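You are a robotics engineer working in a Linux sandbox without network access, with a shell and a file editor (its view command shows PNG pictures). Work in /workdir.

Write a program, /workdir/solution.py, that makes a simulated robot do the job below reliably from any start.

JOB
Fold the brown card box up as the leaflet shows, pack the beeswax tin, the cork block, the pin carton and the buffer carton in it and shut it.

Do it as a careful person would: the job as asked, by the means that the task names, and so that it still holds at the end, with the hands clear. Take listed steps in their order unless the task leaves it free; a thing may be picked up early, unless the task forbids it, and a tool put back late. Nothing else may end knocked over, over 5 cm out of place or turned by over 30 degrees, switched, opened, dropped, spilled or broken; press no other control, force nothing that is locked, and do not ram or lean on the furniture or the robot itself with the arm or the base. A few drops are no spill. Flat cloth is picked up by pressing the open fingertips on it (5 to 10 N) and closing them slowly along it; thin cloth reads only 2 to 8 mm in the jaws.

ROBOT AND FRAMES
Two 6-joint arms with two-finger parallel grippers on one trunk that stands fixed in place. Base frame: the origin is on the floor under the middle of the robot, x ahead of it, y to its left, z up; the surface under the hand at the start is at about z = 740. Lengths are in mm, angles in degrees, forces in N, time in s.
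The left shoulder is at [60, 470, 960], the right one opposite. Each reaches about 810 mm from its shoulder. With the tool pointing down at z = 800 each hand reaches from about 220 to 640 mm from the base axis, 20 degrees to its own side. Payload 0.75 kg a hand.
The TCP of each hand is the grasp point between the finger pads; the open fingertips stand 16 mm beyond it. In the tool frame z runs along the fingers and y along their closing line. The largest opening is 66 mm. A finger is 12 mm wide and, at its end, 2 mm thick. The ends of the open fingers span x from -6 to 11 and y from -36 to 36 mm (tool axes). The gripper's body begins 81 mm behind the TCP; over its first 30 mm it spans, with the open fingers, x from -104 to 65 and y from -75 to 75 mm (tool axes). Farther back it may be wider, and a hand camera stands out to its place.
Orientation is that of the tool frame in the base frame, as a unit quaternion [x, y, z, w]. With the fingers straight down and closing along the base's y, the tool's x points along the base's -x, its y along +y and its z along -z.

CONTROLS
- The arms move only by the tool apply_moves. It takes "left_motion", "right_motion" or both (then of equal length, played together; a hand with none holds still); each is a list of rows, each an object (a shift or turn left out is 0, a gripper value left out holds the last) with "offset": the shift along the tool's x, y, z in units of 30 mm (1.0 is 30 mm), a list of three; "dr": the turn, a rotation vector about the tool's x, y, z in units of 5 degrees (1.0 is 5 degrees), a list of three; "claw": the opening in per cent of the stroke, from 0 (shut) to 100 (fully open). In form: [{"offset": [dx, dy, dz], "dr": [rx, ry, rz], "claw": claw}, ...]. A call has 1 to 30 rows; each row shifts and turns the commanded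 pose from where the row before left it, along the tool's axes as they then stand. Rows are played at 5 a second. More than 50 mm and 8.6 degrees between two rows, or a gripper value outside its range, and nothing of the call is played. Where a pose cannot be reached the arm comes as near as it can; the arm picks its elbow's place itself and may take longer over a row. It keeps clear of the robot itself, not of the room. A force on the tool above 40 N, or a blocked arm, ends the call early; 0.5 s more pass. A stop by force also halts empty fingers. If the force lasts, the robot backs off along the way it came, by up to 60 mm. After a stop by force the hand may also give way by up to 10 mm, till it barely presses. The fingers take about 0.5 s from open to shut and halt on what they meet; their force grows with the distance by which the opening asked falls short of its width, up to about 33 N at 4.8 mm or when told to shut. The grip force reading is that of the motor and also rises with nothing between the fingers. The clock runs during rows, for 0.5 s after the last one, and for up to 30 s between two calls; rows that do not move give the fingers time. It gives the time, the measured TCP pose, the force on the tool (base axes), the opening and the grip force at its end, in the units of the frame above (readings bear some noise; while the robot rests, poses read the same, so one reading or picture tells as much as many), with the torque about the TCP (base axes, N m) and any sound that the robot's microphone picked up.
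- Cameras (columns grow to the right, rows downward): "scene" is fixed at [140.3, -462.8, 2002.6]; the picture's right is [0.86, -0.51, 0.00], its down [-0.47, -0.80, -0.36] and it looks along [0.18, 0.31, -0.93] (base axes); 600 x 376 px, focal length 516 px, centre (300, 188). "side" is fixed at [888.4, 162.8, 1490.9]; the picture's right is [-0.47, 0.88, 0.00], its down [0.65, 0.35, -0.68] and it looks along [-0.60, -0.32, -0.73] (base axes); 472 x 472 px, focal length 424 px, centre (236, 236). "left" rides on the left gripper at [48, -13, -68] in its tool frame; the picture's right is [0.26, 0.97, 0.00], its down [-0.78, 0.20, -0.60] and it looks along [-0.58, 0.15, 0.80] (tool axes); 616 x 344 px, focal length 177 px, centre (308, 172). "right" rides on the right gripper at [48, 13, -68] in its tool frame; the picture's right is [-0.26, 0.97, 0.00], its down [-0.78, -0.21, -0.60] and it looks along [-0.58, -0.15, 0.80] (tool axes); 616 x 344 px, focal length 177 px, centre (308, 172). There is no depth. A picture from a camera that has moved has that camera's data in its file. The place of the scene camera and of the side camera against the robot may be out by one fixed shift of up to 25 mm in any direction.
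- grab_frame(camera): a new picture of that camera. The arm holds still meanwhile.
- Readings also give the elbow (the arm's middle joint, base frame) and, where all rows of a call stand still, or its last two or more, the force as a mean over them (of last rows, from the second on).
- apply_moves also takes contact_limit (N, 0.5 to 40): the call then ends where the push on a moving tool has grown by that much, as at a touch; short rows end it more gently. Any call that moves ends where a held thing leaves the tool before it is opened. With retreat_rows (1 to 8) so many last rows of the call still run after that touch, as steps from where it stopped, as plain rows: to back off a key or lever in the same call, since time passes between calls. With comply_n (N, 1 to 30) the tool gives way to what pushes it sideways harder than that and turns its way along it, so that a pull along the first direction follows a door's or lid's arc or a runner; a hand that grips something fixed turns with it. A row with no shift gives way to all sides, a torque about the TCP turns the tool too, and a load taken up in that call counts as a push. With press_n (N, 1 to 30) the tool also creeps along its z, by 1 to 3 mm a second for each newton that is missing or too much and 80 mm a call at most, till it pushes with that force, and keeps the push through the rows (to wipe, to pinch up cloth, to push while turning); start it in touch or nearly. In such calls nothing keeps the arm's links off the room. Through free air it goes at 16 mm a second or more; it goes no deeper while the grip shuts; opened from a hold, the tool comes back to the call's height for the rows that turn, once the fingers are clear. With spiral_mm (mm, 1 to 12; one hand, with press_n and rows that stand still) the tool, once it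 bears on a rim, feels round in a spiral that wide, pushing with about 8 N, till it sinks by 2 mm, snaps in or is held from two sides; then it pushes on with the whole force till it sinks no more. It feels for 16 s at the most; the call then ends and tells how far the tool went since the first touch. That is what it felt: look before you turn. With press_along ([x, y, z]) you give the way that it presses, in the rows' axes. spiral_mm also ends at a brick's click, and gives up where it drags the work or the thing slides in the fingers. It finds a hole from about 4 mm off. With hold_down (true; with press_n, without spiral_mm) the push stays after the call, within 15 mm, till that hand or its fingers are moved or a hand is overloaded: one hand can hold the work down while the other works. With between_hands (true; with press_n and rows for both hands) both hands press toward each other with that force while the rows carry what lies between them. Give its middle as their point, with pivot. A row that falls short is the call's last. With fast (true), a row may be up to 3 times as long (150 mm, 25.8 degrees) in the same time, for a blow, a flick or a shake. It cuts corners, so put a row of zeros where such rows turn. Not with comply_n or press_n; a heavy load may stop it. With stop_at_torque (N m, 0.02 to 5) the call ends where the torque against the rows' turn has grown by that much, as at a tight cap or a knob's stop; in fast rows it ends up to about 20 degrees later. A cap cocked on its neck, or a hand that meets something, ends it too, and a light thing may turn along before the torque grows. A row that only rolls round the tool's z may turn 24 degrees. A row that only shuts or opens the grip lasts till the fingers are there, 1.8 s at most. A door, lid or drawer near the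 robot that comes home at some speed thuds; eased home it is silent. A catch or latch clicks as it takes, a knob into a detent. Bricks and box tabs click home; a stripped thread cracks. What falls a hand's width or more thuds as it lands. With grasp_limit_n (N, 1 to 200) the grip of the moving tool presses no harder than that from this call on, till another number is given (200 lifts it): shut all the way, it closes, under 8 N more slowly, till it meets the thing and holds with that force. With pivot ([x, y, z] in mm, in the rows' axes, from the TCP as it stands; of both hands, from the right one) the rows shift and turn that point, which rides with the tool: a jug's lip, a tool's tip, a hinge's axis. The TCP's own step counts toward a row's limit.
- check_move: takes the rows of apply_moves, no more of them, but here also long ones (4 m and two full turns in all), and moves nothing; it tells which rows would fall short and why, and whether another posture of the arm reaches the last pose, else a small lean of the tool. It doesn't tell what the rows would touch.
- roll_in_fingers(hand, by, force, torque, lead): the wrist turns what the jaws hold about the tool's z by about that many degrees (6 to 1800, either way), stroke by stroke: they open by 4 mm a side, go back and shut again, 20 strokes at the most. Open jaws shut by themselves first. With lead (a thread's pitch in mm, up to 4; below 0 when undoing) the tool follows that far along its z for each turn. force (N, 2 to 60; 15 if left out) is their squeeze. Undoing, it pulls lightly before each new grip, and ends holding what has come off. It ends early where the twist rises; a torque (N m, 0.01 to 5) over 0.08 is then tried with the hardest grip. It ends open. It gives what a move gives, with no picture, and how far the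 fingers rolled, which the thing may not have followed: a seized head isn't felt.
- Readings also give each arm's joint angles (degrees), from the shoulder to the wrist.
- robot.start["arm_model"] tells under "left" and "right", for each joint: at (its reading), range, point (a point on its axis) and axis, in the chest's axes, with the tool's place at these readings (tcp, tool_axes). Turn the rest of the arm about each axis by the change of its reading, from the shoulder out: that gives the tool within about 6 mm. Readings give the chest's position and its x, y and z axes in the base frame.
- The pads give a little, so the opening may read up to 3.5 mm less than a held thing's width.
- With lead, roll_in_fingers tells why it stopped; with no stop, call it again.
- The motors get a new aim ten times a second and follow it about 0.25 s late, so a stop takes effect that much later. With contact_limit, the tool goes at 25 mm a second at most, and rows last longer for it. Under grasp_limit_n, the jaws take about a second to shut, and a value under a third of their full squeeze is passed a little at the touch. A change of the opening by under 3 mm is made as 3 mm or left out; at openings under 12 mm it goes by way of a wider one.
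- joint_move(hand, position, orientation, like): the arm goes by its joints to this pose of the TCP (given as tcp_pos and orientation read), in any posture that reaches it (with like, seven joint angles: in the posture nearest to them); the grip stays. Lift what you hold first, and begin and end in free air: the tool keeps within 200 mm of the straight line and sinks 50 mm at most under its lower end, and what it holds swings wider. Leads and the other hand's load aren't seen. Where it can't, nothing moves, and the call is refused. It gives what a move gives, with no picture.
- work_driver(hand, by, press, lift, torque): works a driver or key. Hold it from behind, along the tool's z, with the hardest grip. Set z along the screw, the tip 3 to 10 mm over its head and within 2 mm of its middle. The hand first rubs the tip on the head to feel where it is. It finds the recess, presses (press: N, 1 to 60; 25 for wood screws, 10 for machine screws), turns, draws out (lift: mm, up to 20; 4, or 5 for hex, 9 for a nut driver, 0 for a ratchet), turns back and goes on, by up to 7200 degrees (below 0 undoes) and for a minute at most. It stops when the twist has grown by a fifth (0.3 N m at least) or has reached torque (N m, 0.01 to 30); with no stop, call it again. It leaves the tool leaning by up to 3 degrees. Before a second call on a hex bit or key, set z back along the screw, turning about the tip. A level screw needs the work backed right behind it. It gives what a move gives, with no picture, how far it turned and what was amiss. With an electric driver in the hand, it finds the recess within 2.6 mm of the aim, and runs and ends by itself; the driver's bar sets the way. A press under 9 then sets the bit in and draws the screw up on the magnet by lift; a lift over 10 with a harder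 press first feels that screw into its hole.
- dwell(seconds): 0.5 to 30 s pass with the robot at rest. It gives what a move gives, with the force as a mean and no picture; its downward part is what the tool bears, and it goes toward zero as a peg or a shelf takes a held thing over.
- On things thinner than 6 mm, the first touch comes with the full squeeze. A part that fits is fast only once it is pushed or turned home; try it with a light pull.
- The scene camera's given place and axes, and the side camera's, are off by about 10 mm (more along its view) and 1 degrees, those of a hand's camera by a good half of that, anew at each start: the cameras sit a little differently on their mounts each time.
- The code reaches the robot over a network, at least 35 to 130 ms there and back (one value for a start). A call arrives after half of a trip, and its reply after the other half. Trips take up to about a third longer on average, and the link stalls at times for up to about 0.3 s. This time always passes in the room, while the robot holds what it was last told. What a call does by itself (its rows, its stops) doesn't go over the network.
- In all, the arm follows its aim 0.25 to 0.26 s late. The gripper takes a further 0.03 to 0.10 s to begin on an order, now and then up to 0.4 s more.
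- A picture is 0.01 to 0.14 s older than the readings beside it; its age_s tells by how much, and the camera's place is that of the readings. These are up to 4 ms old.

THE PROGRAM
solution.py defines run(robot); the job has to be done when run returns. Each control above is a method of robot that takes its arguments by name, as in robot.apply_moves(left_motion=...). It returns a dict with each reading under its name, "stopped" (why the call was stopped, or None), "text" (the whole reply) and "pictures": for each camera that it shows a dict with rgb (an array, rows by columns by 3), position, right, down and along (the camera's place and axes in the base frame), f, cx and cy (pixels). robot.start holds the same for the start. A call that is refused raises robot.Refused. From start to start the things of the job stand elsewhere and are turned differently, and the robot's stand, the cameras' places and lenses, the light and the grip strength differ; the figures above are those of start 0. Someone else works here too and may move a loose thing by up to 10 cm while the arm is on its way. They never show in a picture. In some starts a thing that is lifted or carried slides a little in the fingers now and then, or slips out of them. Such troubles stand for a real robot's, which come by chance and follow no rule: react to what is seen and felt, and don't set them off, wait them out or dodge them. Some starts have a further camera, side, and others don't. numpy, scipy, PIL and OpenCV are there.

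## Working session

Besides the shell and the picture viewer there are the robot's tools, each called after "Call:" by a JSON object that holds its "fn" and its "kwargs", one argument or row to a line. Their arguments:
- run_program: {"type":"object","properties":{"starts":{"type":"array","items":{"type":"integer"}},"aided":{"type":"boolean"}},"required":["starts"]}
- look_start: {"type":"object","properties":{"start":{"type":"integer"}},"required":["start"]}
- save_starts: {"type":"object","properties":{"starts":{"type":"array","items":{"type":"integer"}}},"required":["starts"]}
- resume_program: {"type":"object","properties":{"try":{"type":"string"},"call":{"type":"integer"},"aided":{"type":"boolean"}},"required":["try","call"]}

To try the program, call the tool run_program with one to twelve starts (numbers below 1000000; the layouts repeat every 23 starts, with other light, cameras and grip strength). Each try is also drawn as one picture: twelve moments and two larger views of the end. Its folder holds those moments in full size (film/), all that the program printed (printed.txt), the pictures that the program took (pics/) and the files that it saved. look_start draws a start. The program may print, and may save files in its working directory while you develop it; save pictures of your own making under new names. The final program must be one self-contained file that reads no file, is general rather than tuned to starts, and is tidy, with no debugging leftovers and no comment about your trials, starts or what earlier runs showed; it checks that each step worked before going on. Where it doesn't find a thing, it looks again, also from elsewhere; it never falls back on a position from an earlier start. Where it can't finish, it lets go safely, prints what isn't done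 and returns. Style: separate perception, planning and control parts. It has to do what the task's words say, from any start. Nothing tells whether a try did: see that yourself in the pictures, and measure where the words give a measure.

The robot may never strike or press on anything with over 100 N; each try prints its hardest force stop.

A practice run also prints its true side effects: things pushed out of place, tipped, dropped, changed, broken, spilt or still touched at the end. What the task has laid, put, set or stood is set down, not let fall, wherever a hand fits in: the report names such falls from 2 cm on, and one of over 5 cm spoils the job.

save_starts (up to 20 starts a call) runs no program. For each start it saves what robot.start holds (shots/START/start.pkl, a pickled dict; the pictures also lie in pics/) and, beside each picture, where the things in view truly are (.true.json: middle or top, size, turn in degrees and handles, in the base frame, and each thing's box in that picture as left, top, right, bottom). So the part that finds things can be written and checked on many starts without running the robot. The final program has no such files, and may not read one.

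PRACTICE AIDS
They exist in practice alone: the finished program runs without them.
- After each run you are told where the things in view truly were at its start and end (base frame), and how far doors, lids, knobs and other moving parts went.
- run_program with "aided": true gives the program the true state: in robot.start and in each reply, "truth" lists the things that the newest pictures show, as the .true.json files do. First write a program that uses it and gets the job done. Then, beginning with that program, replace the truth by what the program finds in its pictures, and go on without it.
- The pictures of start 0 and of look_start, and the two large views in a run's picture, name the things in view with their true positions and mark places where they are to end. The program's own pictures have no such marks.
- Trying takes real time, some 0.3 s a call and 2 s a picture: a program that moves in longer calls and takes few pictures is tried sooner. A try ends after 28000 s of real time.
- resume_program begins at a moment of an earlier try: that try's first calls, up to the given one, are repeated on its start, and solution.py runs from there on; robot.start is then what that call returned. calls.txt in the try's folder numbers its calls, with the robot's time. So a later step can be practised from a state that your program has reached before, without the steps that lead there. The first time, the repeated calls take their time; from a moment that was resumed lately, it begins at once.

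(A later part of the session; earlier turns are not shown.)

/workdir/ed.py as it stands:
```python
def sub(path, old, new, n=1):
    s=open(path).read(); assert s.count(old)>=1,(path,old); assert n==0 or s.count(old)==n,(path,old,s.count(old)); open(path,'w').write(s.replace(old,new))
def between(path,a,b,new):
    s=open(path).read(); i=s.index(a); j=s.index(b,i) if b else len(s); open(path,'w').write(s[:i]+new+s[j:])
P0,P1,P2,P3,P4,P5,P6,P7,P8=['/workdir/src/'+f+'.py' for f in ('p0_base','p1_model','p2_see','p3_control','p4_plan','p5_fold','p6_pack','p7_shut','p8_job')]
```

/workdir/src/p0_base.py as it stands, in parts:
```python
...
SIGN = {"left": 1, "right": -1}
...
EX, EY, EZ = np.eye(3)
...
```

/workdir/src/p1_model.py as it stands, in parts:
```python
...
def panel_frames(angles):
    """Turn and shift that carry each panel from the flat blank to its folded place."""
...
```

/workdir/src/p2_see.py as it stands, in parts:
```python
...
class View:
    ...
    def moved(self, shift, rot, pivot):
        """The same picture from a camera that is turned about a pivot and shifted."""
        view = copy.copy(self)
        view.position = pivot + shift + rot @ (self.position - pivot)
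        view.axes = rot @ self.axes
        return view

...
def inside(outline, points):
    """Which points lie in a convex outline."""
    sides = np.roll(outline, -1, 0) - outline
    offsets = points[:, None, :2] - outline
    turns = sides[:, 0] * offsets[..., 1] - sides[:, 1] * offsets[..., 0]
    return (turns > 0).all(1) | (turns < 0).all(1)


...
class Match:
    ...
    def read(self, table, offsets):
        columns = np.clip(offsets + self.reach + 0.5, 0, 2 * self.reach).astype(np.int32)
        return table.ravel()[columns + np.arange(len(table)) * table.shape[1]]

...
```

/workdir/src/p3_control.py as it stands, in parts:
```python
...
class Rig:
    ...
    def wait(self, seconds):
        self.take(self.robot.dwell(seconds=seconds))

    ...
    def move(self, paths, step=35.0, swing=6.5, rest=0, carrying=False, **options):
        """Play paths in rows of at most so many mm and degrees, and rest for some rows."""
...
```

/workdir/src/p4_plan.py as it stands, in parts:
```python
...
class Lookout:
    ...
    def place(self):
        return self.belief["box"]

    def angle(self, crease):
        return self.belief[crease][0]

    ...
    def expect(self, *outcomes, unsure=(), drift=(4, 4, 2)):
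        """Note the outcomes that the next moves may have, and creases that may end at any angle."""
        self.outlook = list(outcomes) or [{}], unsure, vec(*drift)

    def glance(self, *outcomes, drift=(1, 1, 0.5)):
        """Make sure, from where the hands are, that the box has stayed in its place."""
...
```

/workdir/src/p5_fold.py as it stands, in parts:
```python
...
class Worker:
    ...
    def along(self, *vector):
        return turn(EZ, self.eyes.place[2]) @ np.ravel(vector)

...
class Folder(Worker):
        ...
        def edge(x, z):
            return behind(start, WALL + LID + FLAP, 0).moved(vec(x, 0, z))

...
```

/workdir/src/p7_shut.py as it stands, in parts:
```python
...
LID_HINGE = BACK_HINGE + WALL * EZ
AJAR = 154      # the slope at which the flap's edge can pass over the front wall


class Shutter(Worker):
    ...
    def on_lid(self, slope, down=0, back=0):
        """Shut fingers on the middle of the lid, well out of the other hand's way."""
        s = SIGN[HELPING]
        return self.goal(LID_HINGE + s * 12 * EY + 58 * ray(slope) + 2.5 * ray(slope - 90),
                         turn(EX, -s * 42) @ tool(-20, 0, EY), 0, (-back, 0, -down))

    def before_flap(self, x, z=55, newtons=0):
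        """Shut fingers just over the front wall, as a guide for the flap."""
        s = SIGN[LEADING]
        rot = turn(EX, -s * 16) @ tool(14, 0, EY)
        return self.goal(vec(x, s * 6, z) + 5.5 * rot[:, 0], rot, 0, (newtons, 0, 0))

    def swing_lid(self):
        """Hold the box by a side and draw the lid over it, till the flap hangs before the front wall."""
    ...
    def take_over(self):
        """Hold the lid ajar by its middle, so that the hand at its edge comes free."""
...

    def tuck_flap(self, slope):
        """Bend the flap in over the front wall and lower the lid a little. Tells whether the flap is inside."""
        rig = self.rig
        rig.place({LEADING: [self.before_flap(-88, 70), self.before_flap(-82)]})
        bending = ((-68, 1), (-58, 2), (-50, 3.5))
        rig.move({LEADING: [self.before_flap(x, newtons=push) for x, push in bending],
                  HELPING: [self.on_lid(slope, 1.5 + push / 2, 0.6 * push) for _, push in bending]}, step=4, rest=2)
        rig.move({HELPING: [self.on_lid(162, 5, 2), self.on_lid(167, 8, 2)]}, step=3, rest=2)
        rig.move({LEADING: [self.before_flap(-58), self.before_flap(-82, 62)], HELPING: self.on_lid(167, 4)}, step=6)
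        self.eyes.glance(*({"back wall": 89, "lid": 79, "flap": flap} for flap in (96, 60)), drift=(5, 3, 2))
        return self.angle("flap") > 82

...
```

```bash
cd /workdir && cat src/p5_fold.py src/p6_pack.py
```

```text
from p4_plan import *

# ----------------------------------------------------------------------------
# Planning: moves that the steps share
# ----------------------------------------------------------------------------

SETTING_TIME = 30       # that a fold is held, so that the card takes a set
LEADING, HELPING = "right", "left"


def table(x, points):
    """The values of a table of rows (x, values...) at x."""
    xs, *columns = zip(*points)
    values = [np.interp(x, xs, column) for column in columns]
    return values if len(values) > 1 else values[0]


class Worker:
    """Moves in the frame of the box."""

    def __init__(self, rig, eyes):
        self.rig, self.eyes, self.angle = rig, eyes, eyes.angle

    def goal(self, *args, **options):
        return goal_at(self.eyes.place, *args, **options)

    def along(self, *vector):
        return turn(EZ, self.eyes.place[2]) @ np.ravel(vector)

    def lift(self, *hands, height=90):
        """Stop pushing and go straight up."""
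        goals = {hand: self.rig[hand].goal.pushing(0) for hand in hands}
        self.rig.move({h: [g, g.moved(max(TABLE + height - g.tip[2], 0) * EZ)] for h, g in goals.items()})

    def approach(self, goals):
        """Take hands to places above the box, and look at it once more from there."""
        self.rig.travel(goals)
        self.eyes.glance()

    def hold_down(self, hand, x, y, newtons, meanwhile, lean=0, splay=22, height=CARD):
        """Press the box on the table with shut fingertips, while the other hand gets ready."""
        def spot(z):
            return self.goal((x, SIGN[hand] * y, height + z), tool(lean, -splay * SIGN[hand], EY))
        self.approach({hand: spot(85), OTHER[hand]: meanwhile})
        self.rig.place({hand: spot(8)}, within=4)
        self.rig.move({hand: [spot(0), spot(0).pushing(-newtons * EZ)]}, step=4)

    def pinch(self, goals, gap, above):
        """Come down on upright card from a place above it and shut the fingers on it."""
        self.rig.place({hand: goal.opened(gap).moved(above) for hand, goal in goals.items()})
        self.rig.move({hand: goal.opened(gap) for hand, goal in goals.items()}, step=15)
        self.take_hold(goals)

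    def take_hold(self, paths, width=CARD, **options):
        self.rig.move(paths, rest=3, **options)
        if not all(max(width - 5, 0.8) < self.rig[hand].gap < width + 2.5 for hand in paths):
            raise Failed("the fingers have not got their hold")
        for hand in paths:
            self.rig[hand].trail = [self.rig[hand].goal]

    def let_go(self, hands, gap, away):
        for hand in hands:
            self.rig[hand].trail = []
        goals = {hand: self.rig[hand].goal.pushing(0).opened(gap) for hand in hands}
        self.rig.move({hand: [goal, goal, goal, goal.moved(away)] for hand, goal in goals.items()})

    def get_clear(self):
        """After trouble: take what is held back the way it came, let go, and draw the hands out."""
        rig = self.rig
        trails = {hand: [goal.pushing(0) for goal in reversed(rig[hand].trail)] for hand in HANDS
                  if rig[hand].trail and rig[hand].gap > 0.8}
        with suppress(Failed):
            if trails:
                rig.move(trails, swing=4)
        for hand in sorted(HANDS, key=lambda h: -rig[h].tip[2]):
            arm = rig[hand]
            gap = min(arm.gap + 14, STROKE) if arm.gap > 0.8 else 0
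            with suppress(Failed):
                self.let_go([hand], gap, -np.clip(TABLE + 140 - arm.tip[2], 0, 55) * arm.rot[:, 2])
            with suppress(Failed):
                self.lift(hand, height=150)


# ----------------------------------------------------------------------------
# Planning: folding
# ----------------------------------------------------------------------------

FRONT_HINGE, BACK_HINGE = PANELS["front wall"].hinge, PANELS["back wall"].hinge
SIDE_Y = PANELS["left side"].hinge[1]
WALL, LID, FLAP = 43.2, 112.8, 35.0     # lengths from crease to crease or edge


def on_inner_wall(angles, radius, off):
    """A point off the outer face of the inner wall, and the way into that face."""
    rot, shift = panel_frames(dict(zip(("front wall", "wall top", "inner wall"), angles)))["inner wall"]
    return rot @ vec(PANELS["inner wall"].hinge[0] - radius, SIGN[LEADING] * 40, -off) + shift, rot @ EZ


class Folder(Worker):

    def slide(self, way, newtons):
        """Press on the box with both hands and slide it through some places."""
        self.eyes.expect({"box": way[-1]}, {}, drift=(7, 7, 3))
        x, y, lean = 15, 66, -12
        if self.eyes.belief.root == "lid":
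            x, y, lean = 150, 60, 0
        elif self.eyes.belief.latched:
            x, lean = np.clip(265 - self.eyes.place[0], -18, 35), 0
        elif self.angle("left side") < 10:
            x, y, lean = np.clip(355 - self.eyes.place[0], -20, 80), 88, 0

        def spot(hand, place):
            return goal_at(place, (x, SIGN[hand] * y, CARD), tool(lean, -18 * SIGN[hand], EY))

        def path(hand):
            spots = [spot(hand, place) for place in (self.eyes.place, *way)]
            return [b.pushing(3 * unit(b.tip - a.tip) - newtons * EZ) for a, b in zip(spots, spots[1:])]

        self.approach(both(lambda h: spot(h, self.eyes.place).moved(75 * EZ)))
        self.rig.place(both(lambda h: spot(h, self.eyes.place).moved(14 * EZ)), within=4)
        self.rig.move(both(lambda h: spot(h, self.eyes.place).pushing(-newtons * EZ)), step=4)
        self.rig.move(both(path), step=10, swing=3)
        self.lift(*HANDS)

    def fold_up(self, hand, name, x, peak):
        """Fold a panel that lies on the table up and over, with the outer finger."""
        self.eyes.expect(dict.fromkeys(beyond(name), -15) | {name: 0.58 * peak + 2}, unsure=[name])
        rig, arm, holder = self.rig, self.rig[hand], OTHER[hand]
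        out, hinge = SIGN[hand] * EY, vec(x, PANELS[name].hinge[1], CARD / 2)
        length = np.abs(PANELS[name].outline[:, 1]).max() - abs(hinge[1])

        def at(angle, radius, lean, force=(0, 0, 0)):
            point = hinge + radius * ray(angle, out) - CARD / 2 * ray(angle + 90, out)
            return self.goal(point, tool(0, -SIGN[hand] * lean, EY), STROKE, force, finger=out)

        def bending(angle, radius):
            return table(angle, [(0, 0), (10, 110), (45, 150), (160, 170)]) / radius * ray(angle + 90, out)

        def scoop(down):
            """Stand the finger on the table, slide the cut edge up to it and raise that by friction."""
            def on_edge(down, inward):
                return at(0, length, 10, -down * EZ - inward * out)

            def holding(shift, down, outward):
                return spot.moved(self.along(shift * out)).pushing(self.along(outward * out) - down * EZ)

            rig.move({holder: [holding(0, 8, 0), holding(-9, 8, -3)]}, step=3)
            rig.place({hand: on_edge(0, 0).moved(12 * EZ)}, within=3)
            rig.move({hand: on_edge(down, 0)}, step=3)
            angle = 0
            if arm.tip[2] - arm.goal.tip[2] < 1.8:
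                rig.move({hand: [on_edge(down, 0), on_edge(down, 2), on_edge(down, 12)],
                          holder: [holding(-7, 8, 3), holding(2, 8, 4), holding(1, 16, 7)]}, step=3)
                pivot, miss = arm.tip - self.along(length * out), (arm.tip - arm.goal.tip) * [1, 1, 0]
                for start, end in ((0, 24), (24, 40), (40, 50)):
                    rig.move({hand: [at(a, length, 10, bending(a, length) - 13 * ray(0.8 * a, out)).moved(miss)
                                     for a in sweep(start, end, 4)]}, step=3)
                    level, rise = (arm.tip - pivot) @ self.along(out), (arm.tip - pivot)[2]
                    angle = np.degrees(np.arctan2(rise, level)) if np.hypot(level, rise) > length - 8 else 0
                    if not 0 < angle < 32:
                        break
            rig.move({hand: [at(angle + 10, length + 12, 10), at(25, length + 22, 20)], holder: holding(0, 16, 0)}, step=10)
            return angle > 28

        self.hold_down(holder, x, 45, 16, at(0, length + 8, 10).moved(70 * EZ), splay=27)
        spot = rig[holder].goal
        if self.angle(name) > 14 or any(scoop(down) for down in (3, 4.5, 6)):
            radius = length - 9
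            rig.move({hand: [at(25, length + 14, 30), at(6, length + 8, 30), at(8, radius, 30)]}, step=6)
            rig.move({hand: [at(a, radius, 30, min(a / 50, 1) * bending(a, radius)) for a in sweep(8, peak, 10)]}, step=6)
            rig.wait(SETTING_TIME)
            rig.move({hand: [at(a, radius, 30) for a in sweep(peak, 70, 20)]}, step=12)
        self.lift(hand, holder)

    def fold_ear(self, hand, end, peak):
        """Pinch an ear from above and turn it in about its crease."""
        s, name, rest = SIGN[hand], f"{hand} {end} ear", 0.58 * peak + 2
        self.eyes.expect({name: rest}, unsure=[name])
        way = -1 if end == "front" else 1
        root, start = vec(way * 58.3, s * SIDE_Y, CARD / 2), self.angle(name)

        def at(angle, side):
            rot = turn(EX, s * (side - 90)) @ turn(EZ, -s * way * angle)
            return self.goal(root + rot @ vec(way * 37, 0, 27.5), rot @ tool(way * 15, 0, way * EY))

        side = self.angle(hand + " side")
        self.hold_down(OTHER[hand], 5 - 15 * way, 48, 16, at(start, side).opened(40).moved(65 * EZ))
        self.pinch({hand: at(start, side)}, 40, 30 * EZ)
        self.rig.move({hand: [at(a, 87) for a in sweep(start, peak, 12)]})
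        self.rig.wait(SETTING_TIME)
        self.rig.move({hand: [at(a, 87) for a in sweep(peak, rest + 7, 12)]})
        self.let_go([hand], 26, 60 * EZ)
        self.lift(OTHER[hand])

    def tip_up(self, way, lean, splay, forth, back):
        """Hold both sides and stand the tray on its front or back, so that the wall there is folded up.

        The courses forth and back give, by the tray's slope, the x of its hinge on the table.
        """
        hinge = BACK_HINGE if way > 0 else FRONT_HINGE
        start = self.goal(hinge, np.eye(3)).tip[0]
        forth = [(8, start), *forth]

        def at(hand, slope, course, press=0, splay=splay):
            tilt = turn(EX, -SIGN[hand] * splay)
            grip = vec(18 * way, SIGN[hand] * SIDE_Y, CARD / 2) + 21 * tilt @ EZ
            rot = turn(EY, way * slope)
            goal = self.goal(hinge + rot @ (grip - hinge), rot @ tilt @ tool(way * lean, 0, EY),
                             force=-press * np.clip((slope - 60) / 25, 0, 1) * EZ)
            return goal.moved((table(slope, course) - start) * EX)

        self.approach(both(lambda h: at(h, 0, forth).opened(36).moved(85 * EZ)))
        self.pinch(both(lambda h: at(h, 0, forth)), 36, 35 * EZ)
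        self.rig.move(both(lambda h: [at(h, a, forth, 8) for a in sweep(0, 91, 5)]), step=12, swing=4)
        drags = [both(lambda h: at(h, 91, forth, 8).moved(way * drag * EX)) for drag in (24, 18, 12, 6, 0)]
        self.rig.move(next((d for d in drags if all(self.rig[h].strain(d[h]) < 2.4 for h in HANDS)), drags[-1]), step=6)
        self.rig.wait(SETTING_TIME)
        self.rig.move(both(lambda h: [at(h, a, back) for a in sweep(91, back[0][0], 5)]), swing=4)
        self.rig.move(both(lambda h: self.rig[h].first_easy([at(h, back[0][0], back, splay=s) for s in sweep(-3, splay, 2)])), swing=4)
        self.let_go(HANDS, 30, 70 * EZ)

    def raise_front_wall(self):
        back = [(3, 292), (12, 292), (75, 425)]
        raised = {"box": vec(back[0][1] - FRONT_HINGE[0], *self.eyes.place[1:]), "front wall": 48}
        self.eyes.expect(raised, unsure=["front wall"], drift=(7, 7, 3))
        self.tip_up(-1, 32, 12, [(40, 400), (80, 432)], back)

    def raise_back_wall(self):
        """Leaves the box lying on its lid."""
        back = [(46, 316), (54, 290), (65, 262), (78, 234), (90, 222)]
        raised = {"box": vec(back[0][1] - BACK_HINGE[0], *self.eyes.place[1:]), "back wall": 45}
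        self.eyes.expect(raised | {"root": "lid"}, raised, unsure=["back wall"], drift=(7, 7, 3))
        self.tip_up(1, 47, 3, [(20, 380), (46, 305), *back[2:]], back)

    def across_wall(self, point, lean, gap, force=(0, 0, 0), finger=None, aside=10):
        s = SIGN[LEADING]
        return self.goal(point, turn(EY, -lean) @ tool(0, -aside * s, s * EX), gap, force, finger=finger)

    def bend_wall_top(self):
        """Pinch the inner wall and bend it in. A push down along the wall makes the lower crease give."""
        self.eyes.expect({"front wall": 50, "wall top": 44, "inner wall": 2}, {}, unsure=["front wall"])
        wall, bend = self.angle("front wall"), self.angle("wall top") + self.angle("inner wall")

        def holding(wall, bend, push=0, pull=0, gap=0):
            point = on_inner_wall((wall, bend, 0), 17, -CARD / 2)[0]
            force = -push * ray(180 - wall) - pull * ray(90 - wall)
            return self.across_wall(point, 90 - wall - bend, gap, force, aside=20)

        def behind_edge():
            edge = on_inner_wall((wall, bend, 0), 39.4, 0)[0]
            return self.across_wall(edge - vec(10, 0, 14), -14, STROKE, finger=-EX, aside=20)

        self.hold_down(HELPING, 38, 62, 20, behind_edge().moved(vec(15, 0, 70)), lean=-14, splay=25)
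        self.rig.place({LEADING: [behind_edge().moved(vec(6, 0, 35)), behind_edge()]})
        self.rig.move({LEADING: holding(80, bend, gap=STROKE)}, step=8, swing=4)
        self.take_hold({LEADING: [holding(80, bend, gap=gap) for gap in (50, 35, 20, 0)]})
        course = [(84, 8, 8, 0), (84, 16, 16, 0), (83, 30, 16, 0), (81, 46, 15, 1), (75, 64, 12, 3), (62, 79, 9, 5), (52, 89, 7, 5)]
        self.rig.move({LEADING: [holding(*stage) for stage in course if stage[1] > bend]}, step=6, swing=3)
        self.rig.wait(SETTING_TIME)
        self.rig.move({LEADING: [holding(50, 72), holding(50, 56)]}, swing=4)
        self.let_go([LEADING], 30, 50 * self.along(ray(70)))
        self.lift(LEADING, HELPING, height=110)

    def roll_inner_wall(self):
        """Roll the inner wall over the ears with the inner finger and squeeze it till its tabs click."""
        self.eyes.expect(LATCHED, {"front wall": 53, "wall top": 56, "inner wall": 56}, {"wall top": 55, "inner wall": 15})
        rig, clicks = self.rig, self.rig.clicks
        start = self.angle("front wall"), self.angle("wall top"), self.angle("inner wall")

        def rolling(angles, lean, newtons=0, off=0):
            point, inward = on_inner_wall(angles, 31, off)
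            clear = table(angles[0], [(70, 12), (88, 3)])
            gap = (point[0] - (FRONT_HINGE[0] - WALL * cosd(angles[0]) - clear)) / cosd(lean)
            return self.across_wall(point, lean, np.clip(gap, 0, STROKE), newtons * inward, EX)

        def tucking(x, z, lean=0):
            gap = (x + 63) / cosd(lean) if x > -56 else 0
            return self.across_wall((x, SIGN[LEADING] * 40, z), lean, gap, (4, 0, 0), EX)

        def behind(x, z, lean, gap):
            return self.across_wall((x, SIGN[LEADING] * 40, z), lean, gap, finger=-EX)

        course = [((62, 58, 0), 6, 1), ((74, 70, 2), 11, 2), ((84, 82, 4), 15, 3), ((88, 88, 12), 14, 6),
                  ((89, 90, 36), 8, 6), ((90, 86, 64), 3, 4)]
        path = [rolling(start, 4, off=14), rolling(start, 4)] + [rolling(*s) for s in course if sum(s[0]) > sum(start)]
        if sum(start[1:]) > 85:     # it lies over the ears already, and the outer finger has to raise the wall
            path = [behind(-100, 60, 6, STROKE), behind(-100, 28, 6, STROKE), behind(-65, 36, 14, STROKE),
                    behind(-65, 36, 14, 38), path[-1]]
        self.hold_down(HELPING, 24, 56, 20, path[0].moved(45 * EZ), lean=-10, splay=24)
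        rig.place({LEADING: path[0]}, within=4)
        for goal in path[1:]:
            rig.move({LEADING: goal}, step=5)
        rig.move({LEADING: [tucking(-44, 16), tucking(-52, 18), tucking(-58, 19, 8)]}, step=4, swing=3, rest=2)
        for lean in (-15, 10, -18, 12, -20):
            if rig.clicks < clicks + 2:
                rig.move({LEADING: tucking(-58, 20, lean)}, swing=3, rest=2)
        self.let_go([LEADING], 40, 8 * EZ)
        rig.move({LEADING: self.across_wall((-58, SIGN[LEADING] * 40, 45), 0, 40)})
        self.lift(LEADING, HELPING, height=110)

    def set_on_base(self):
        """Press the tray down on its base, so that the lid rises off the table."""
        self.eyes.expect({"root": "base"}, {}, drift=(8, 8, 4))
        hand = "left" if self.eyes.place[1] > 0 else "right"
        s, start = SIGN[hand], self.angle("back wall")

        def at(slope, off, push=0):
            point = BACK_HINGE + s * 30 * EY + 62 * ray(180 - slope) + off * ray(90 - slope)
            return self.goal(point, tool(-18 - slope / 3, -15 * s, EY), force=-push * EZ)

        self.approach({hand: at(start, 20).moved(90 * ray(55))})
        self.rig.move({hand: at(start, 12)})
        self.rig.move({hand: [at(a, 1.5) for a in sweep(start, 0, 5)] + [at(0, 1.5, 4)]}, step=5)
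        self.lift(hand)

    def fold_flap(self):
        """Raise the lid till its flap can be pinched, and turn the flap in."""
        self.eyes.expect({"flap": 62}, unsure=["flap"])
        rig, s, start = self.rig, SIGN[LEADING], self.angle("back wall")
        hinge, peak = BACK_HINGE + s * 50 * EY, 106

        def along_flap(slope):
            return turn(EY, 90 - slope) @ tool(0, -15 * s, s * EX)

        def behind(slope, radius, off, gap=STROKE):
            point = hinge + radius * ray(slope) + off * ray(slope - 90)
            return self.goal(point, along_flap(table(slope, [(start, 90), (72, 73)])), gap, finger=EX)

        def holding(slope, flap):
            point = hinge + (WALL + LID) * ray(slope) + 8 * ray(slope + flap)
            return self.goal(point, along_flap(slope + flap))

        def edge(x, z):
            return behind(start, WALL + LID + FLAP, 0).moved(vec(x, 0, z))

        self.hold_down(HELPING, -58, 62, 12, edge(0, 45), lean=-4, splay=15, height=47.7)
        rig.place({LEADING: [edge(18, 20), edge(18, -30)]}, within=6)
        rig.move({LEADING: [behind(a, 164, 2) for a in sweep(start, 72, 6)]}, step=12)
        self.take_hold({LEADING: [behind(72, 164, 2, gap) for gap in (50, 35, 20, 4)] + [behind(72, 164, 0, 0)]})
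        rig.move({LEADING: [holding(table(a, [(0, 72), (70, start)]), a) for a in sweep(0, peak, 8)]}, swing=4)
        rig.wait(SETTING_TIME)
        rig.move({LEADING: [holding(start, a) for a in sweep(peak, 65, 10)]})
        self.let_go([LEADING], 30, 60 * self.along(ray(start + 65)))
        self.lift(HELPING)
from p5_fold import *

# ----------------------------------------------------------------------------
# Planning: packing. An item's place is its x, y, heading and the height of its top.
# ----------------------------------------------------------------------------

SLOTS = {"beeswax tin": (3, 63.5), "cork block": (-10, 1.5), "pin carton": (35, -6), "buffer carton": (-10, -62.5)}
HOLD = vec(47, 92)          # half the floor that the flap and the wings leave free
HOLD_MIDDLE = vec(6, 0)
GRIP_DEPTH = 12.0           # of the fingertips, under an item's top
GRIP_FORCE = 20
OVER_WALL = 49.0            # an item's height over the floor as it is carried in
TILT = 20                   # of the fingers along an item, which spares reach


def grip(place, lean=0):
    """The open hand round an item."""
    return goal_at(place, (2, 0, place[3] - TABLE - GRIP_DEPTH), tool(TILT, lean, EY), STROKE)


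def off_stand(goal):
    """How far the gripper's body stays from the robot's stand."""
    corners = goal.tip + BODY @ goal.rot.T
    return np.maximum(*(corners - STAND_EDGE)[:, [0, 2]].T).min()


class Packer(Worker):

    def __init__(self, rig, eyes):
        super().__init__(rig, eyes)
        self.stowed = {}        # outlines, in the frame of the box, of the items that lie well in it

    def in_box(self, name):
        """An item's place in the frame of the box."""
        place, box = self.eyes.belief[name], self.eyes.place
        return vec(*(turn(EZ, -box[2])[:2, :2] @ (place[:2] - box[:2])), place[2] - box[2], place[3] - TABLE)

    def note_if_stowed(self, name):
        """Note an item that has been seen lying in the box, out of the lid's way."""
        x, y, heading, top = self.in_box(name)
        outline = ITEMS[name].outline @ turn(EZ, heading)[:2, :2].T + (x, y)
        if top < CARD + ITEM_HEIGHT + 6 and (np.abs(outline - HOLD_MIDDLE) < HOLD + 3).all():
            self.stowed[name] = outline

    def slot(self, name):
        """The free spot on the floor that is nearest to an item's usual one."""
        half = ITEMS[name].outline.max(0)[::-1]

        def cost(spot):
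            gaps = [np.maximum(other.min(0) - spot - half, spot - half - other.max(0)).max() for other in self.stowed.values()]
            return sum(max(8 - gap, 0) ** 2 for gap in gaps) + 2 * np.linalg.norm(spot - SLOTS[name])
        spots = itertools.product(*(np.arange(m - s, m + s + 0.1, 0.5) for m, s in zip(HOLD_MIDDLE, HOLD - half)))
        return min(map(np.array, spots), key=cost)

    def best_grip(self, name):
        """The easiest way to take an item, with the fingers tilted away from the shoulder if they can be."""
        arm, place = self.rig[ITEMS[name].hand], self.eyes.belief[name]
        offset = place[:2] - arm.chain.points[0][:2]
        outward = np.degrees(np.arctan2(offset[1], offset[0]))
        heading = outward + (0 if ITEMS[name].round else wrap(place[2] - outward, 180))
        headings = heading + (vec(0, 30, -30, 60, -60) if ITEMS[name].round else vec(0, 180))
        goals = [grip(vec(*place[:2], h, place[3]), lean) for h in headings for lean in (0, 6, -6, 12, -12, 18, -18)]
        return min(goals, key=lambda goal: max(arm.strain(goal), 1.5) + max(12 - off_stand(goal), 0) / 6)

    def pick_up(self, name):
        """Close in on an item till it shows where the hand is aimed, and take it."""
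        hand, eyes, rig = ITEMS[name].hand, self.eyes, self.rig
        for _ in range(6):
            eyes.locate(name)
            aim = self.best_grip(name)
            near = aim.moved(-32 * aim.rot[:, 2])
            rig.travel({hand: [near.moved(50 * EZ), near]}, straight=True, within=3)
            if eyes.spot(name, aim.tip[:2], (90, 90)):
                goal = self.best_grip(name)
                if np.linalg.norm(goal.tip - aim.tip) < 8 and np.linalg.norm(rotvec_of(goal.rot @ aim.rot.T)) < 0.2:
                    break
        else:
            raise Failed(f"the {name} does not stay where it is seen")
        eyes.seen.discard(name)
        rig.move({hand: [goal.moved(-24 * goal.rot[:, 2]), goal]}, step=5, contact_limit=13)
        self.take_hold({hand: goal.opened(0)}, ITEMS[name].width, grasp_limit_n=GRIP_FORCE)

    def pack(self, name):
        item, rig, eyes = ITEMS[name], self.rig, self.eyes
        hand, s = item.hand, SIGN[item.hand]
        eyes.expect()
        self.pick_up(name)
        slot = self.slot(name)

        def place(spot, height):
            x, y, top = self.goal((*spot, CARD + ITEM_HEIGHT + height), np.eye(3)).tip
            return vec(x, y, eyes.place[2] - 90 * s, top)

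        def above(spot, height):
            return grip(place(spot, height)).opened(0)

        def carry(path, **options):
            rig.move({hand: path}, carrying=True, **options)
            if rig[hand].gap < item.width - 6:
                raise Failed(f"the {name} has slipped out")

        start, spot, lower = rig[hand].goal, slot, 0
        carry(start.moved((above(slot, OVER_WALL).tip - start.tip) * EZ), step=12)
        carry(rig[hand].glide(above((slot[0], s * 130), OVER_WALL), above(slot, OVER_WALL), straight=True), step=20)
        rig[hand].learn_sag(again=False)
        carry(above(slot, 28), step=12)
        held = place(slot, 28) + np.insert(rig[hand].tip - rig[hand].goal.tip, 2, 0)
        if eyes.confirm(name, held):
            spot, lower = slot - (eyes.belief[name] - held)[:2] @ turn(EZ, eyes.place[2])[:2, :2], (held - eyes.belief[name])[3]
        rig[hand].learn_sag(again=False)
        carry([above(spot, 24 + lower), above(spot, 4 + lower), above(spot, lower).pushing(-2 * EZ)], step=5)
        if rig[hand].tip[2] > rig[hand].goal.tip[2] + 8:
            raise Failed(f"the {name} does not go down to the floor")
        self.let_go([hand], item.width + 6, 30 * EZ)
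        rig.move({hand: [above(spot, 65).opened(item.width + 6), above(spot, 70).opened(STROKE)]}, rest=2)
        if eyes.confirm(name, place(slot, 0)):
            self.note_if_stowed(name)
        self.lift(hand, height=120)
```

```bash
cd /workdir && ls; ls runs 2>/dev/null | tail -5; cat L; ls tries 2>/dev/null | tail -30
```

```text
L
LL
R
S
__pycache__
an1.py
an2.py
an3.py
an4.py
an5.py
avg.npy
avg.py
col.py
dev.py
dry.py
dv.py
ed.py
ex.py
fits.pkl
geo0.py
kin.py
mont.py
old
old_p2_see.py
pics
pv.py
rect.py
runs
shots
solution.py
src
start0
t1.py
t10.py
t11.py
t12.py
t13.py
t2.py
t3.py
t4.py
t5.py
t6.py
t7.py
t8.py
t9.py
v
vf.py
079_start4
079_start8
080_start8
081_start8
082_start8
#!/bin/bash
# usage: L [run prefix] [from step] [to step]
d=$(ls -d /workdir/runs/${1:-}* | tail -1); awk -v a=${2:-0} -v b=${3:-99} '/^== [0-9]/{k=$2} k>=a&&k<=b' $d/log.txt | grep -v " pic [a-z]* | *$\|hover:.*| *$"
```

```bash
cd /workdir && ls runs | tail -32 | tr '\n' ' '; ls runs/067*; cat runs/067*/log.txt | tail -40 | cut -c1-330; grep -n -i "click\|heard" runs/067*/printed.txt | tail
```

```text
068_start2 068_start21 068_start6 069_start13 069_start18 070_start0 070_start11 070_start13 070_start4 071_start0 071_start11 071_start13 071_start4 072_start13 073_start0 073_start11 073_start4 074_start0 075_start0 076_start0 077_start0 078_start0 078_start11 078_start13 078_start4 079_start11 079_start22 079_start4 079_start8 080_start8 081_start8 082_start8 calls.txt
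film
film.png
log.txt
pics
pics.pkl
printed.txt
rec.pkl
snap.pkl
solution.py
text.txt
box=334,-74,741/y7/t0 LS=88 RS=89 LFE=90 RFE=90 LBE=90 RBE=90 FW=89 WT=80 IW=99 BW=91 LID=66 FLAP=62 LW=100 RW=93
#290 prs L(4,11,78) e(-3.5,-0.7,3.3) P(1,-2,-1)  left joints allow a turn about the tool's z of: [180.0, -160.0] |  
#291  L(7,12,75) e(-0.9,0.2,-0.1) P(2,-4,-2)  left joints allow a turn about the tool's z of: [180.0, -160.0] |  
#292 prs L(8,13,65) e(-0.1,1.0,-1.7) P(0,-1,-0)  left joints allow a turn about the tool's z of: [180.0, -160.0] | LID=67 
#293 unhook R(-68,-34,111) e(-1.3,1.3,-0.3) P(-2,-3,3)  right joints allow a turn about the tool's z of: [40.0, -310.0] | LS=89 LID=65 
#294 wall R(-89,-6,54) e(-1.4,0.0,0.5) P(-0,0,-1)  right joints allow a turn about the tool's z of: [100.0, -240.0] |  
#295  pic side |  
#296  pic right |  
#297 bend L(9,12,65) e(1.3,0.0,-1.5) P(1,-3,-3)  R(-75,-4,53) e(-1.4,1.2,-1.1) P(4,3,-0)  left joints allow a turn about the tool's z of: [180.0, -160.0] right joints allow a turn about the tool's z of: [110.0, -240.0] | BW=90 LID=64 FLAP=66 
#298 bend L(12,12,67) e(4.2,0.2,-0.3) P(-2,-1,-7)  R(-66,-5,51) e(-2.8,0.8,-2.7) P(6,4,2)  left joints allow a turn about the tool's z of: [180.0, -160.0] right joints allow a turn about the tool's z of: [110.0, -240.0] | RBE=89 BW=87 LID=66 FLAP=79 
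#299 bend L(12,13,68) e(4.0,0.6,1.0) P(-1,-1,-4)  R(-54,-5,53) e(1.2,1.0,-1.1) P(4,1,-1)  left joints allow a turn about the tool's z of: [180.0, -160.0] right joints allow a turn about the tool's z of: [110.0, -230.0] | BW=89 LID=63 FLAP=102 
#300  pic side |  
#301 in L(9,13,62) e(2.5,0.9,-1.2) P(-2,1,-4)  left joints allow a turn about the tool's z of: [180.0, -160.0] | RBE=90 BW=90 LID=68 FLAP=105 
#302 in L(6,13,55) e(3.2,2.1,-3.2) P(-2,1,-9)  left joints allow a turn about the tool's z of: [180.0, -160.0] | box=336,-73,741/y8/t0 LID=75 FLAP=100 
#303  pic side | LID=76 
#304 ease L(8,13,57) e(3.4,1.1,-1.2) P(-0,1,2)  R(-85,-3,60) e(1.6,1.4,1.4) P(-2,-3,1)  left joints allow a turn about the tool's z of: [180.0, -160.0] right joints allow a turn about the tool's z of: [100.0, -240.0] | box=335,-74,741/y8/t0 RBE=89 BW=87 FLAP=94 
#305 press L(5,13,41) e(1.8,2.9,-6.5) P(-0,-3,-15)  left joints allow a turn about the tool's z of: [180.0, -160.0] | box=334,-72,741/y9/t0 LS=90 RS=90 RBE=91 BW=88 LID=95 FLAP=85 
#306  pic side | FLAP=84 
#307 up L(4,7,65) e(0.2,-2.8,7.7) P(-3,5,3)  left joints allow a turn about the tool's z of: [180.0, -160.0] | RBE=90 BW=87 LID=96 
#308   |  
#309   |  
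#310  pic side |  
```

```bash
cd /workdir && cat dev.py | head -150; cat R
```

```text
import numpy as np, json, pickle
from scipy.spatial.transform import Rotation as Rot
np.set_printoptions(precision=1,suppress=True,linewidth=200)
H=('left','right')
def unit(v):
    v=np.asarray(v,float); return v/np.linalg.norm(v)
def frame(z,y):
    z=unit(z); y=np.asarray(y,float); y=unit(y-z*(y@z)); return np.column_stack([np.cross(y,z),y,z])
def rotz(d): return Rot.from_euler('z',d,degrees=True).as_matrix()
def roty(d): return Rot.from_euler('y',d,degrees=True).as_matrix()
def rotx(d): return Rot.from_euler('x',d,degrees=True).as_matrix()
D=frame([0,0,-1],[0,1,0])
SHORT={'left side':'LS','right side':'RS','left front ear':'LFE','right front ear':'RFE','left back ear':'LBE','right back ear':'RBE','front wall':'FW','wall top':'WT','inner wall':'IW','back wall':'BW','lid':'LID','lid flap':'FLAP','left lid wing':'LW','right lid wing':'RW'}
_log=open('log.txt','w')
def print(*a):
    _log.write(' '.join(str(x) for x in a)+'\n'); _log.flush()
class A:
    def __init__(s,robot):
        s.r=robot; s.last=robot.start; s.T={}; s.n=0; s.rec=[]
        s.cmd={h:s.pose(h) for h in H}
        s.upd(s.last)
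    def upd(s,r):
        s.now={t['name']:t for t in r.get('truth',[])}
        s.T.update(s.now)
    def state(s):
        b=s.now.get('brown card box')
        o='box %g,%g,%g y%g t%g '%(*b['centre'],b['yaw']+90,b['tilt']) if b else ''
        return o+' '.join('%s=%g'%(v,s.now['brown card box '+k]['now']) for k,v in SHORT.items() if 'brown card box '+k in s.now and abs(s.now['brown card box '+k]['now'])>0.4)
    def box(s):
        b=s.T['brown card box']; return np.array([b['centre'][0],b['centre'][1],740.]),rotz(b['yaw']+90)
    def pose(s,h):
        return np.array(s.last[h+'_tcp_pos']),Rot.from_quat(s.last[h+'_orientation']).as_matrix()
    def count(s,p0,R0,p1,R1,step,ang):
        return int(max(1,np.ceil(np.linalg.norm(p1-p0)/step),np.ceil(np.degrees(Rot.from_matrix(R0.T@R1).magnitude())/ang)))
    def rows(s,p0,R0,p1,R1,n,claw=None):
        rv=Rot.from_matrix(R0.T@R1).as_rotvec()
        out=[];R=R0
        for i in range(n):
            row={'offset':[float(v) for v in R.T@(p1-p0)/n/30],'dr':[float(v) for v in np.degrees(rv)/n/5]}
            if claw is not None: row['claw']=claw
            out.append(row); R=R@Rot.from_rotvec(rv/n).as_matrix()
        return out
    def go(s,left=None,right=None,step=40,ang=8,tag='',**kw):
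        """each target: (tip position, R[, claw]); tip = TCP+16 z"""
        tg={h:t for h,t in zip(H,(left,right)) if t is not None}
        goal={h:(np.array(t[0],float)-16*t[1][:,2],t[1]) for h,t in tg.items()}
        n=max(s.count(*s.cmd[h],*goal[h],step,ang) for h in tg)
        rows={h:s.rows(*s.cmd[h],*goal[h],n,tg[h][2] if len(tg[h])>2 else None) for h in tg}
        for i in range(0,n,30):
            s.last=s.r.apply_moves(**{h+'_motion':rows[h][i:i+30] for h in tg},**kw); s.n+=1
        s.upd(s.last)
        o='#%d %s t%.1f'%(s.n,tag,s.last['time'])
        for h in tg:
            s.cmd[h]=goal[h]
            q,Q=s.pose(h); p,R=goal[h]
            tip=q+16*Q[:,2]
            o+=' %s tip%s err%s F%s w%.0f'%(h[0],tip,tip-tg[h][0],np.array(s.last[h+'_wrist_force']),s.last[h+'_grip_width'])
            if s.last['stopped']: s.cmd[h]=(q,Q)
        s.rec.append(dict(tag=tag,cmd={h:goal[h] for h in tg},r={k:v for k,v in s.last.items() if k not in('pictures','text')})); pickle.dump((s.r.start['arm_model'],s.rec),open('rec.pkl','wb'))
        extra=[l for l in s.last['text'].split('\n') if not l.startswith(('left','right','time','chest'))]
        print(o,'|',s.state(),s.last['stopped'] or '',*extra)
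    def known(s): pass
    def pic(s,*cams):
        for c in cams:
            r=s.r.grab_frame(camera=c); s.upd(r); s.n+=1
            print('#%d pic'%s.n,c,s.state())
        return r['pictures'][c]
#!/bin/bash
# R 'args of develop' : write the dev stub
printf "import sys; sys.path.insert(0,'/workdir')\nfrom dv import *\n$2\ndef run(robot): develop(robot,$1)\n" > /workdir/solution.py
```

```bash
cd /workdir && python3 - <<'E'
from ed import *
between(P7,'    def tuck_flap','zzzz','''    def flap_edge(self):
        """The x and z of the flap's free edge."""
        rot, shift = panel_frames({name: self.angle(name) for name in CREASES})["flap"]
        return (rot @ (PANELS["flap"].hinge + FLAP * EX) + shift)[[0, 2]]

    def tuck_flap(self, slope, depth):
        """Bend the flap in over the front wall and lower the lid a little. Tells whether the flap is inside."""
        rig = self.rig
        rig.place({LEADING: [self.before_flap(-88, 70), self.before_flap(-82)]})
        for course in (((-68, 1, slope, 2), (-56, 3, slope, 3), (depth, 5, slope, 3.5)),
                       ((depth, 5, 161, 5), (depth - 4, 4, 165, 7), (-56, 2, 168, 7))):
            rig.move({LEADING: [self.before_flap(x, newtons=push) for x, push, _, _ in course],
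                      HELPING: [self.on_lid(t, down, 0.6 * push) for _, push, t, down in course]}, step=3, rest=2)
        rig.move({LEADING: self.before_flap(-82, 62), HELPING: self.on_lid(168, 4)}, step=6)
        outcomes = (88, 80, 95), (86, 76, 85), (89, 79, 60)      # inside, on and outside the wall
        self.eyes.glance(*(dict(zip(("back wall", "lid", "flap"), angles)) for angles in outcomes), drift=(5, 3, 2))
        x, z = self.flap_edge()
        return x > -56 and z < 44

    def shut(self):
        rig = self.rig
        self.eyes.expect({"back wall": 88, "lid": 93, "flap": 87}, {"back wall": 90, "lid": 75, "flap": 62},
                         {"back wall": 54, "lid": 47, "flap": 58}, drift=(8, 6, 4))
        self.swing_lid()
        self.take_over()
        for (slope, depth), (then, _) in itertools.pairwise(TUCKS + TUCKS[:1]):
            if self.tuck_flap(slope, depth):
                rig.move({HELPING: self.on_lid(180, 8)}, step=4, rest=2)
                rig.wait(SETTING_TIME)
                break
            rig.move({LEADING: self.before_flap(-90, 62), HELPING: [self.on_lid(then - 5), self.on_lid(then, 1.5)]}, step=4)
        rig.move({LEADING: self.before_flap(-88, 62).moved(self.along(0, SIGN[LEADING] * 130, 20))})
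        rig.move({HELPING: [self.on_lid(180).moved(self.along(0, SIGN[HELPING] * y, z)) for y, z in ((0, 35), (125, 75))]})
''') if False else None
s=open(P7).read()
i=s.index('    def tuck_flap')
s=s[:i]+'''    def flap_edge(self):
        """The x and z of the flap's free edge."""
        rot, shift = panel_frames({name: self.angle(name) for name in CREASES})["flap"]
        return (rot @ (PANELS["flap"].hinge + FLAP * EX) + shift)[[0, 2]]

    def tuck_flap(self, slope, depth):
        """Bend the flap in over the front wall and lower the lid a little. Tells whether the flap is inside."""
        rig = self.rig
        rig.place({LEADING: [self.before_flap(-88, 70), self.before_flap(-82)]})
        for course in (((-68, 1, slope, 2), (-56, 3, slope, 3), (depth, 5, slope, 3.5)),
                       ((depth, 5, 161, 5), (depth - 4, 4, 165, 7), (-56, 2, 168, 7))):
            rig.move({LEADING: [self.before_flap(x, newtons=push) for x, push, _, _ in course],
                      HELPING: [self.on_lid(t, down, 0.6 * push) for _, push, t, down in course]}, step=3, rest=2)
        rig.move({LEADING: self.before_flap(-82, 62), HELPING: self.on_lid(168, 4)}, step=6)
        outcomes = (88, 80, 95), (86, 76, 85), (89, 79, 60)      # inside, on and outside the wall
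        self.eyes.glance(*(dict(zip(("back wall", "lid", "flap"), angles)) for angles in outcomes), drift=(5, 3, 2))
        x, z = self.flap_edge()
        return x > -56 and z < 44

    def shut(self):
        rig = self.rig
        self.eyes.expect({"back wall": 88, "lid": 93, "flap": 87}, {"back wall": 90, "lid": 75, "flap": 62},
                         {"back wall": 54, "lid": 47, "flap": 58}, drift=(8, 6, 4))
        self.swing_lid()
        self.take_over()
        for (slope, depth), (then, _) in itertools.pairwise(TUCKS + TUCKS[:1]):
            if self.tuck_flap(slope, depth):
                rig.move({HELPING: self.on_lid(180, 8)}, step=4, rest=2)
                rig.wait(SETTING_TIME)
                break
            rig.move({LEADING: self.before_flap(-90, 62), HELPING: [self.on_lid(then - 5), self.on_lid(then, 1.5)]}, step=4)
        rig.move({LEADING: self.before_flap(-88, 62).moved(self.along(0, SIGN[LEADING] * 130, 20))})
        rig.move({HELPING: [self.on_lid(180).moved(self.along(0, SIGN[HELPING] * y, z)) for y, z in ((0, 35), (125, 75))]})
'''
s=s.replace('''AJAR = 154      # the slope at which the flap's edge can pass over the front wall
''','''AJAR = 153      # the slope at which the flap's edge can pass over the front wall
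TUCKS = [(AJAR, -42), (151, -38), (155, -39), (149, -35)]       # slopes, and x that the flap is pushed to
''')
s=s.replace("rot, 0, (newtons, 0, 0))","rot, 0, (newtons, 0, 0.4 * newtons))")
open(P7,'w').write(s)
sub(P6,'(3, 63.5)','(3, 62)'); sub(P6,'(-10, -62.5)','(-10, -61)'); sub(P6,'max(8 - gap, 0)','max(6.5 - gap, 0)')
E
cat ed.py; cat dv.py; ./R "resume=('079_start4',324)"
```

```text
def sub(path, old, new, n=1):
    s=open(path).read(); assert s.count(old)>=1,(path,old); assert n==0 or s.count(old)==n,(path,old,s.count(old)); open(path,'w').write(s.replace(old,new))
def between(path,a,b,new):
    s=open(path).read(); i=s.index(a); j=s.index(b,i) if b else len(s); open(path,'w').write(s[:i]+new+s[j:])
P0,P1,P2,P3,P4,P5,P6,P7,P8=['/workdir/src/'+f+'.py' for f in ('p0_base','p1_model','p2_see','p3_control','p4_plan','p5_fold','p6_pack','p7_shut','p8_job')]
"""development harness: logs every call"""
import sys,pickle,os,inspect,glob,traceback,time
sys.path.insert(0,'/workdir/src')
from p8_job import *
np.set_printoptions(precision=1,suppress=True,linewidth=200)
SHORT={'left side':'LS','right side':'RS','left front ear':'LFE','right front ear':'RFE','left back ear':'LBE','right back ear':'RBE','front wall':'FW','wall top':'WT','inner wall':'IW','back wall':'BW','lid':'LID','flap':'FLAP','left wing':'LW','right wing':'RW'}
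TN={n:'brown card box '+n.replace(' wing',' lid wing').replace('flap','lid flap') for n in CREASES}
_log=open('log.txt','w')
def log(*a):
    _log.write(' '.join(str(x) for x in a)+'\n'); _log.flush()
def f(v,n=0): return '('+','.join('%.*f'%(n,x) for x in v).replace('-0,','0,')+')'
def trueplace(T):
    b=T.get('brown card box')
    if not b: return None
    if b['tilt']>20 and TN['back wall'] in T:
        t=T[TN['back wall']]; y=-unit(vec(*t['axis'][:2],0)); x=np.cross(y,EZ); return vec(*(vec(*t['pivot'][:2])-61.5*x[:2]),np.degrees(np.arctan2(x[1],x[0])))
    return vec(*b['centre'][:2],wrap(b['yaw']+90,180))
class Spy:
    def __init__(s,robot,n0=0):
        s.r=robot; s.start=dict(robot.start); s.Refused=robot.Refused; s.n=n0; s.T={}; s.job=None; s.old={}; s.npic=0
        if 'arm_model' not in s.start: s.start['arm_model']=pickle.load(open('/workdir/shots/0/start.pkl','rb'))['arm_model']
        s.upd(s.start)
    def upd(s,r): s.T.update({t['name']:t for t in r.get('truth',[])})
    def state(s):
        new={}; b=s.T.get('brown card box')
        if b: new['box']='%.0f,%.0f,%.0f'%tuple(trueplace(s.T))+('/t%g'%b['tilt'] if b['tilt'] else '')
        for k,v in SHORT.items():
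            if TN[k] in s.T: new[v]=round(s.T[TN[k]]['now'])
        for k in ITEMS:
            if k in s.T: t=s.T[k]; new[k.split()[0]]='%g,%g,%g/y%g'%(*t['centre'],t['yaw'])+('/t%g'%t['tilt'] if t['tilt'] else '')
        ch={k:v for k,v in new.items() if (abs(s.old.get(k,0)-v)>1 if isinstance(v,int) else s.old.get(k)!=v)}
        s.old.update(ch); return ' '.join('%s=%s'%kv for kv in ch.items())
    def __getattr__(s,name):
        fn=getattr(s.r,name)
        def call(**kw):
            fr=[x for x in inspect.stack(0) if re.search('p[4-8]_',x.filename)]; tag='%s:%d'%(fr[0].function[:9],fr[0].lineno) if fr else ''
            try: r=fn(**kw)
            except s.Refused as e: log('REFUSED',tag,str(e)[:150]); raise
            s.n+=1; s.upd(r); o='#%d %s'%(s.n,tag)
            open('text.txt','a').write('#%d %s\n'%(s.n,r['text']))
            if name=='grab_frame': o+=' pic '+kw['camera']
            else:
                pl=s.job.eyes.place; B=turn(EZ,-pl[2]); c=vec(pl[0],pl[1],740)
                for h in HANDS:
                    if h+'_motion' in kw or kw.get('hand')==h:
                        a=copy.copy(s.job.rig[h]); a.read(r)
                        o+=' %s%s e%s P%s%s'%(h[0].upper(),f(B@(a.tip-c),1),f(B@(a.tip-a.goal.tip),1),f(B@a.push),'' if a.gap>64.5 or a.gap<.5 else ' w%.1f'%a.gap)
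                o+=' '+' '.join(l for l in r['text'].split('\n') if l and not l.startswith(('left_','right_','left joints','right joints','time','chest','stops so','stopped')))[:200]
            log(o,'|',s.state(),(r['stopped'] or '')[:160])
            return r
        return call
def develop(robot,resume=None,upto=None,extra=None):
    """resume=(run folder prefix, call number)"""
    spy=Spy(robot,resume[1] if resume else 0); job=Job(spy); spy.job=job; snaps={}; first=0; fits=[]
    if resume:
        first,arms,eyes,rest,T=pickle.loads(pickle.load(open(glob.glob('/workdir/runs/%s*/snap.pkl'%resume[0])[0],'rb'))[resume[1]])
        job.rig.arms=arms; vars(job.eyes).update(eyes); job.packer.stowed=rest.pop('stowed',{}); vars(job).update(rest); spy.T={**T,**spy.T}; job.rig.take(robot.start)
    accept=Lookout.accept; shot=Rig.shot; shots=[]
    def shot2(self,camera):
        x=shot(self,camera); g=x.given; shots.append(dict(n=spy.n,cam=camera,q=x.q,T=dict(spy.T),pic=dict(rgb=g.rgb,position=g.position,right=g.axes[:,0],down=g.axes[:,1],along=g.axes[:,2],f=g.f,cx=g.centre[0]+.5,cy=g.centre[1]+.5))); return x
    def accept2(self,fit):
        accept(self,fit); b=self.belief; tp=trueplace(spy.T)
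        log('  '+{'glance':'gl','survey':'FIT'}.get(sys._getframe(1).f_code.co_name,'fit')+' %.0f %.2f %.0f'%(fit.worth,*fit.match.support()),b.root,f(b['box']),'' if tp is None else 'off'+f(b['box']-tp,1),' '.join('%s=%.0f(%+.0f)'%(v,b[k][0],b[k][0]-spy.T.get(TN[k],{}).get('now',0)) for k,v in SHORT.items() if (abs(b[k][0])>4 or abs(spy.T.get(TN[k],{}).get('now',0))>4) and not (b.latched and k in LATCHED) and not set(ITEMS)&set(fit.match.parts)),
            ' '.join('%s %.2f/%.0f %s'%(k.split()[0],*fit.match.support([k]),f(b[k]-np.r_[spy.T[k]['centre'][:2],b[k][2]-wrap(b[k][2]-spy.T[k]['yaw'],180),spy.T[k]['centre'][2]+9],1)) for k in ITEMS if k in fit.match.parts and k in spy.T))
        fits.append((spy.n,b.shifted()))
    import p8_job; p8_job.print=lambda *a:log('  PRINT',*[str(x)[:150] for x in a])
    Lookout.accept=accept2; Rig.shot=shot2; t0=time.time()
    try:
        for i,step in enumerate(job.steps()):
            if i<first: continue
            snaps[spy.n]=pickle.dumps((i,job.rig.arms,{k:v for k,v in vars(job.eyes).items() if k!='rig'},{k:v for k,v in vars(job).items() if k not in('rig','eyes') and not isinstance(v,Worker)}|{'stowed':job.packer.stowed},spy.T))
            log('==',i,step.name,'@',spy.n,'t=%.0f real=%.0f'%(job.rig.reading['time'],time.time()-t0),f(job.site) if i==1 else '')
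            if upto is not None and i>=upto: break
            job.attempt(step)
        else: log('== DONE @',spy.n)
        if extra: extra(job)
    except Failed as e: log('== FAILED',e)
    except Exception: log('== CRASH',traceback.format_exc())
    finally: pickle.dump(snaps,open('snap.pkl','wb')); pickle.dump((shots,fits),open('shots.pkl','wb'))
```

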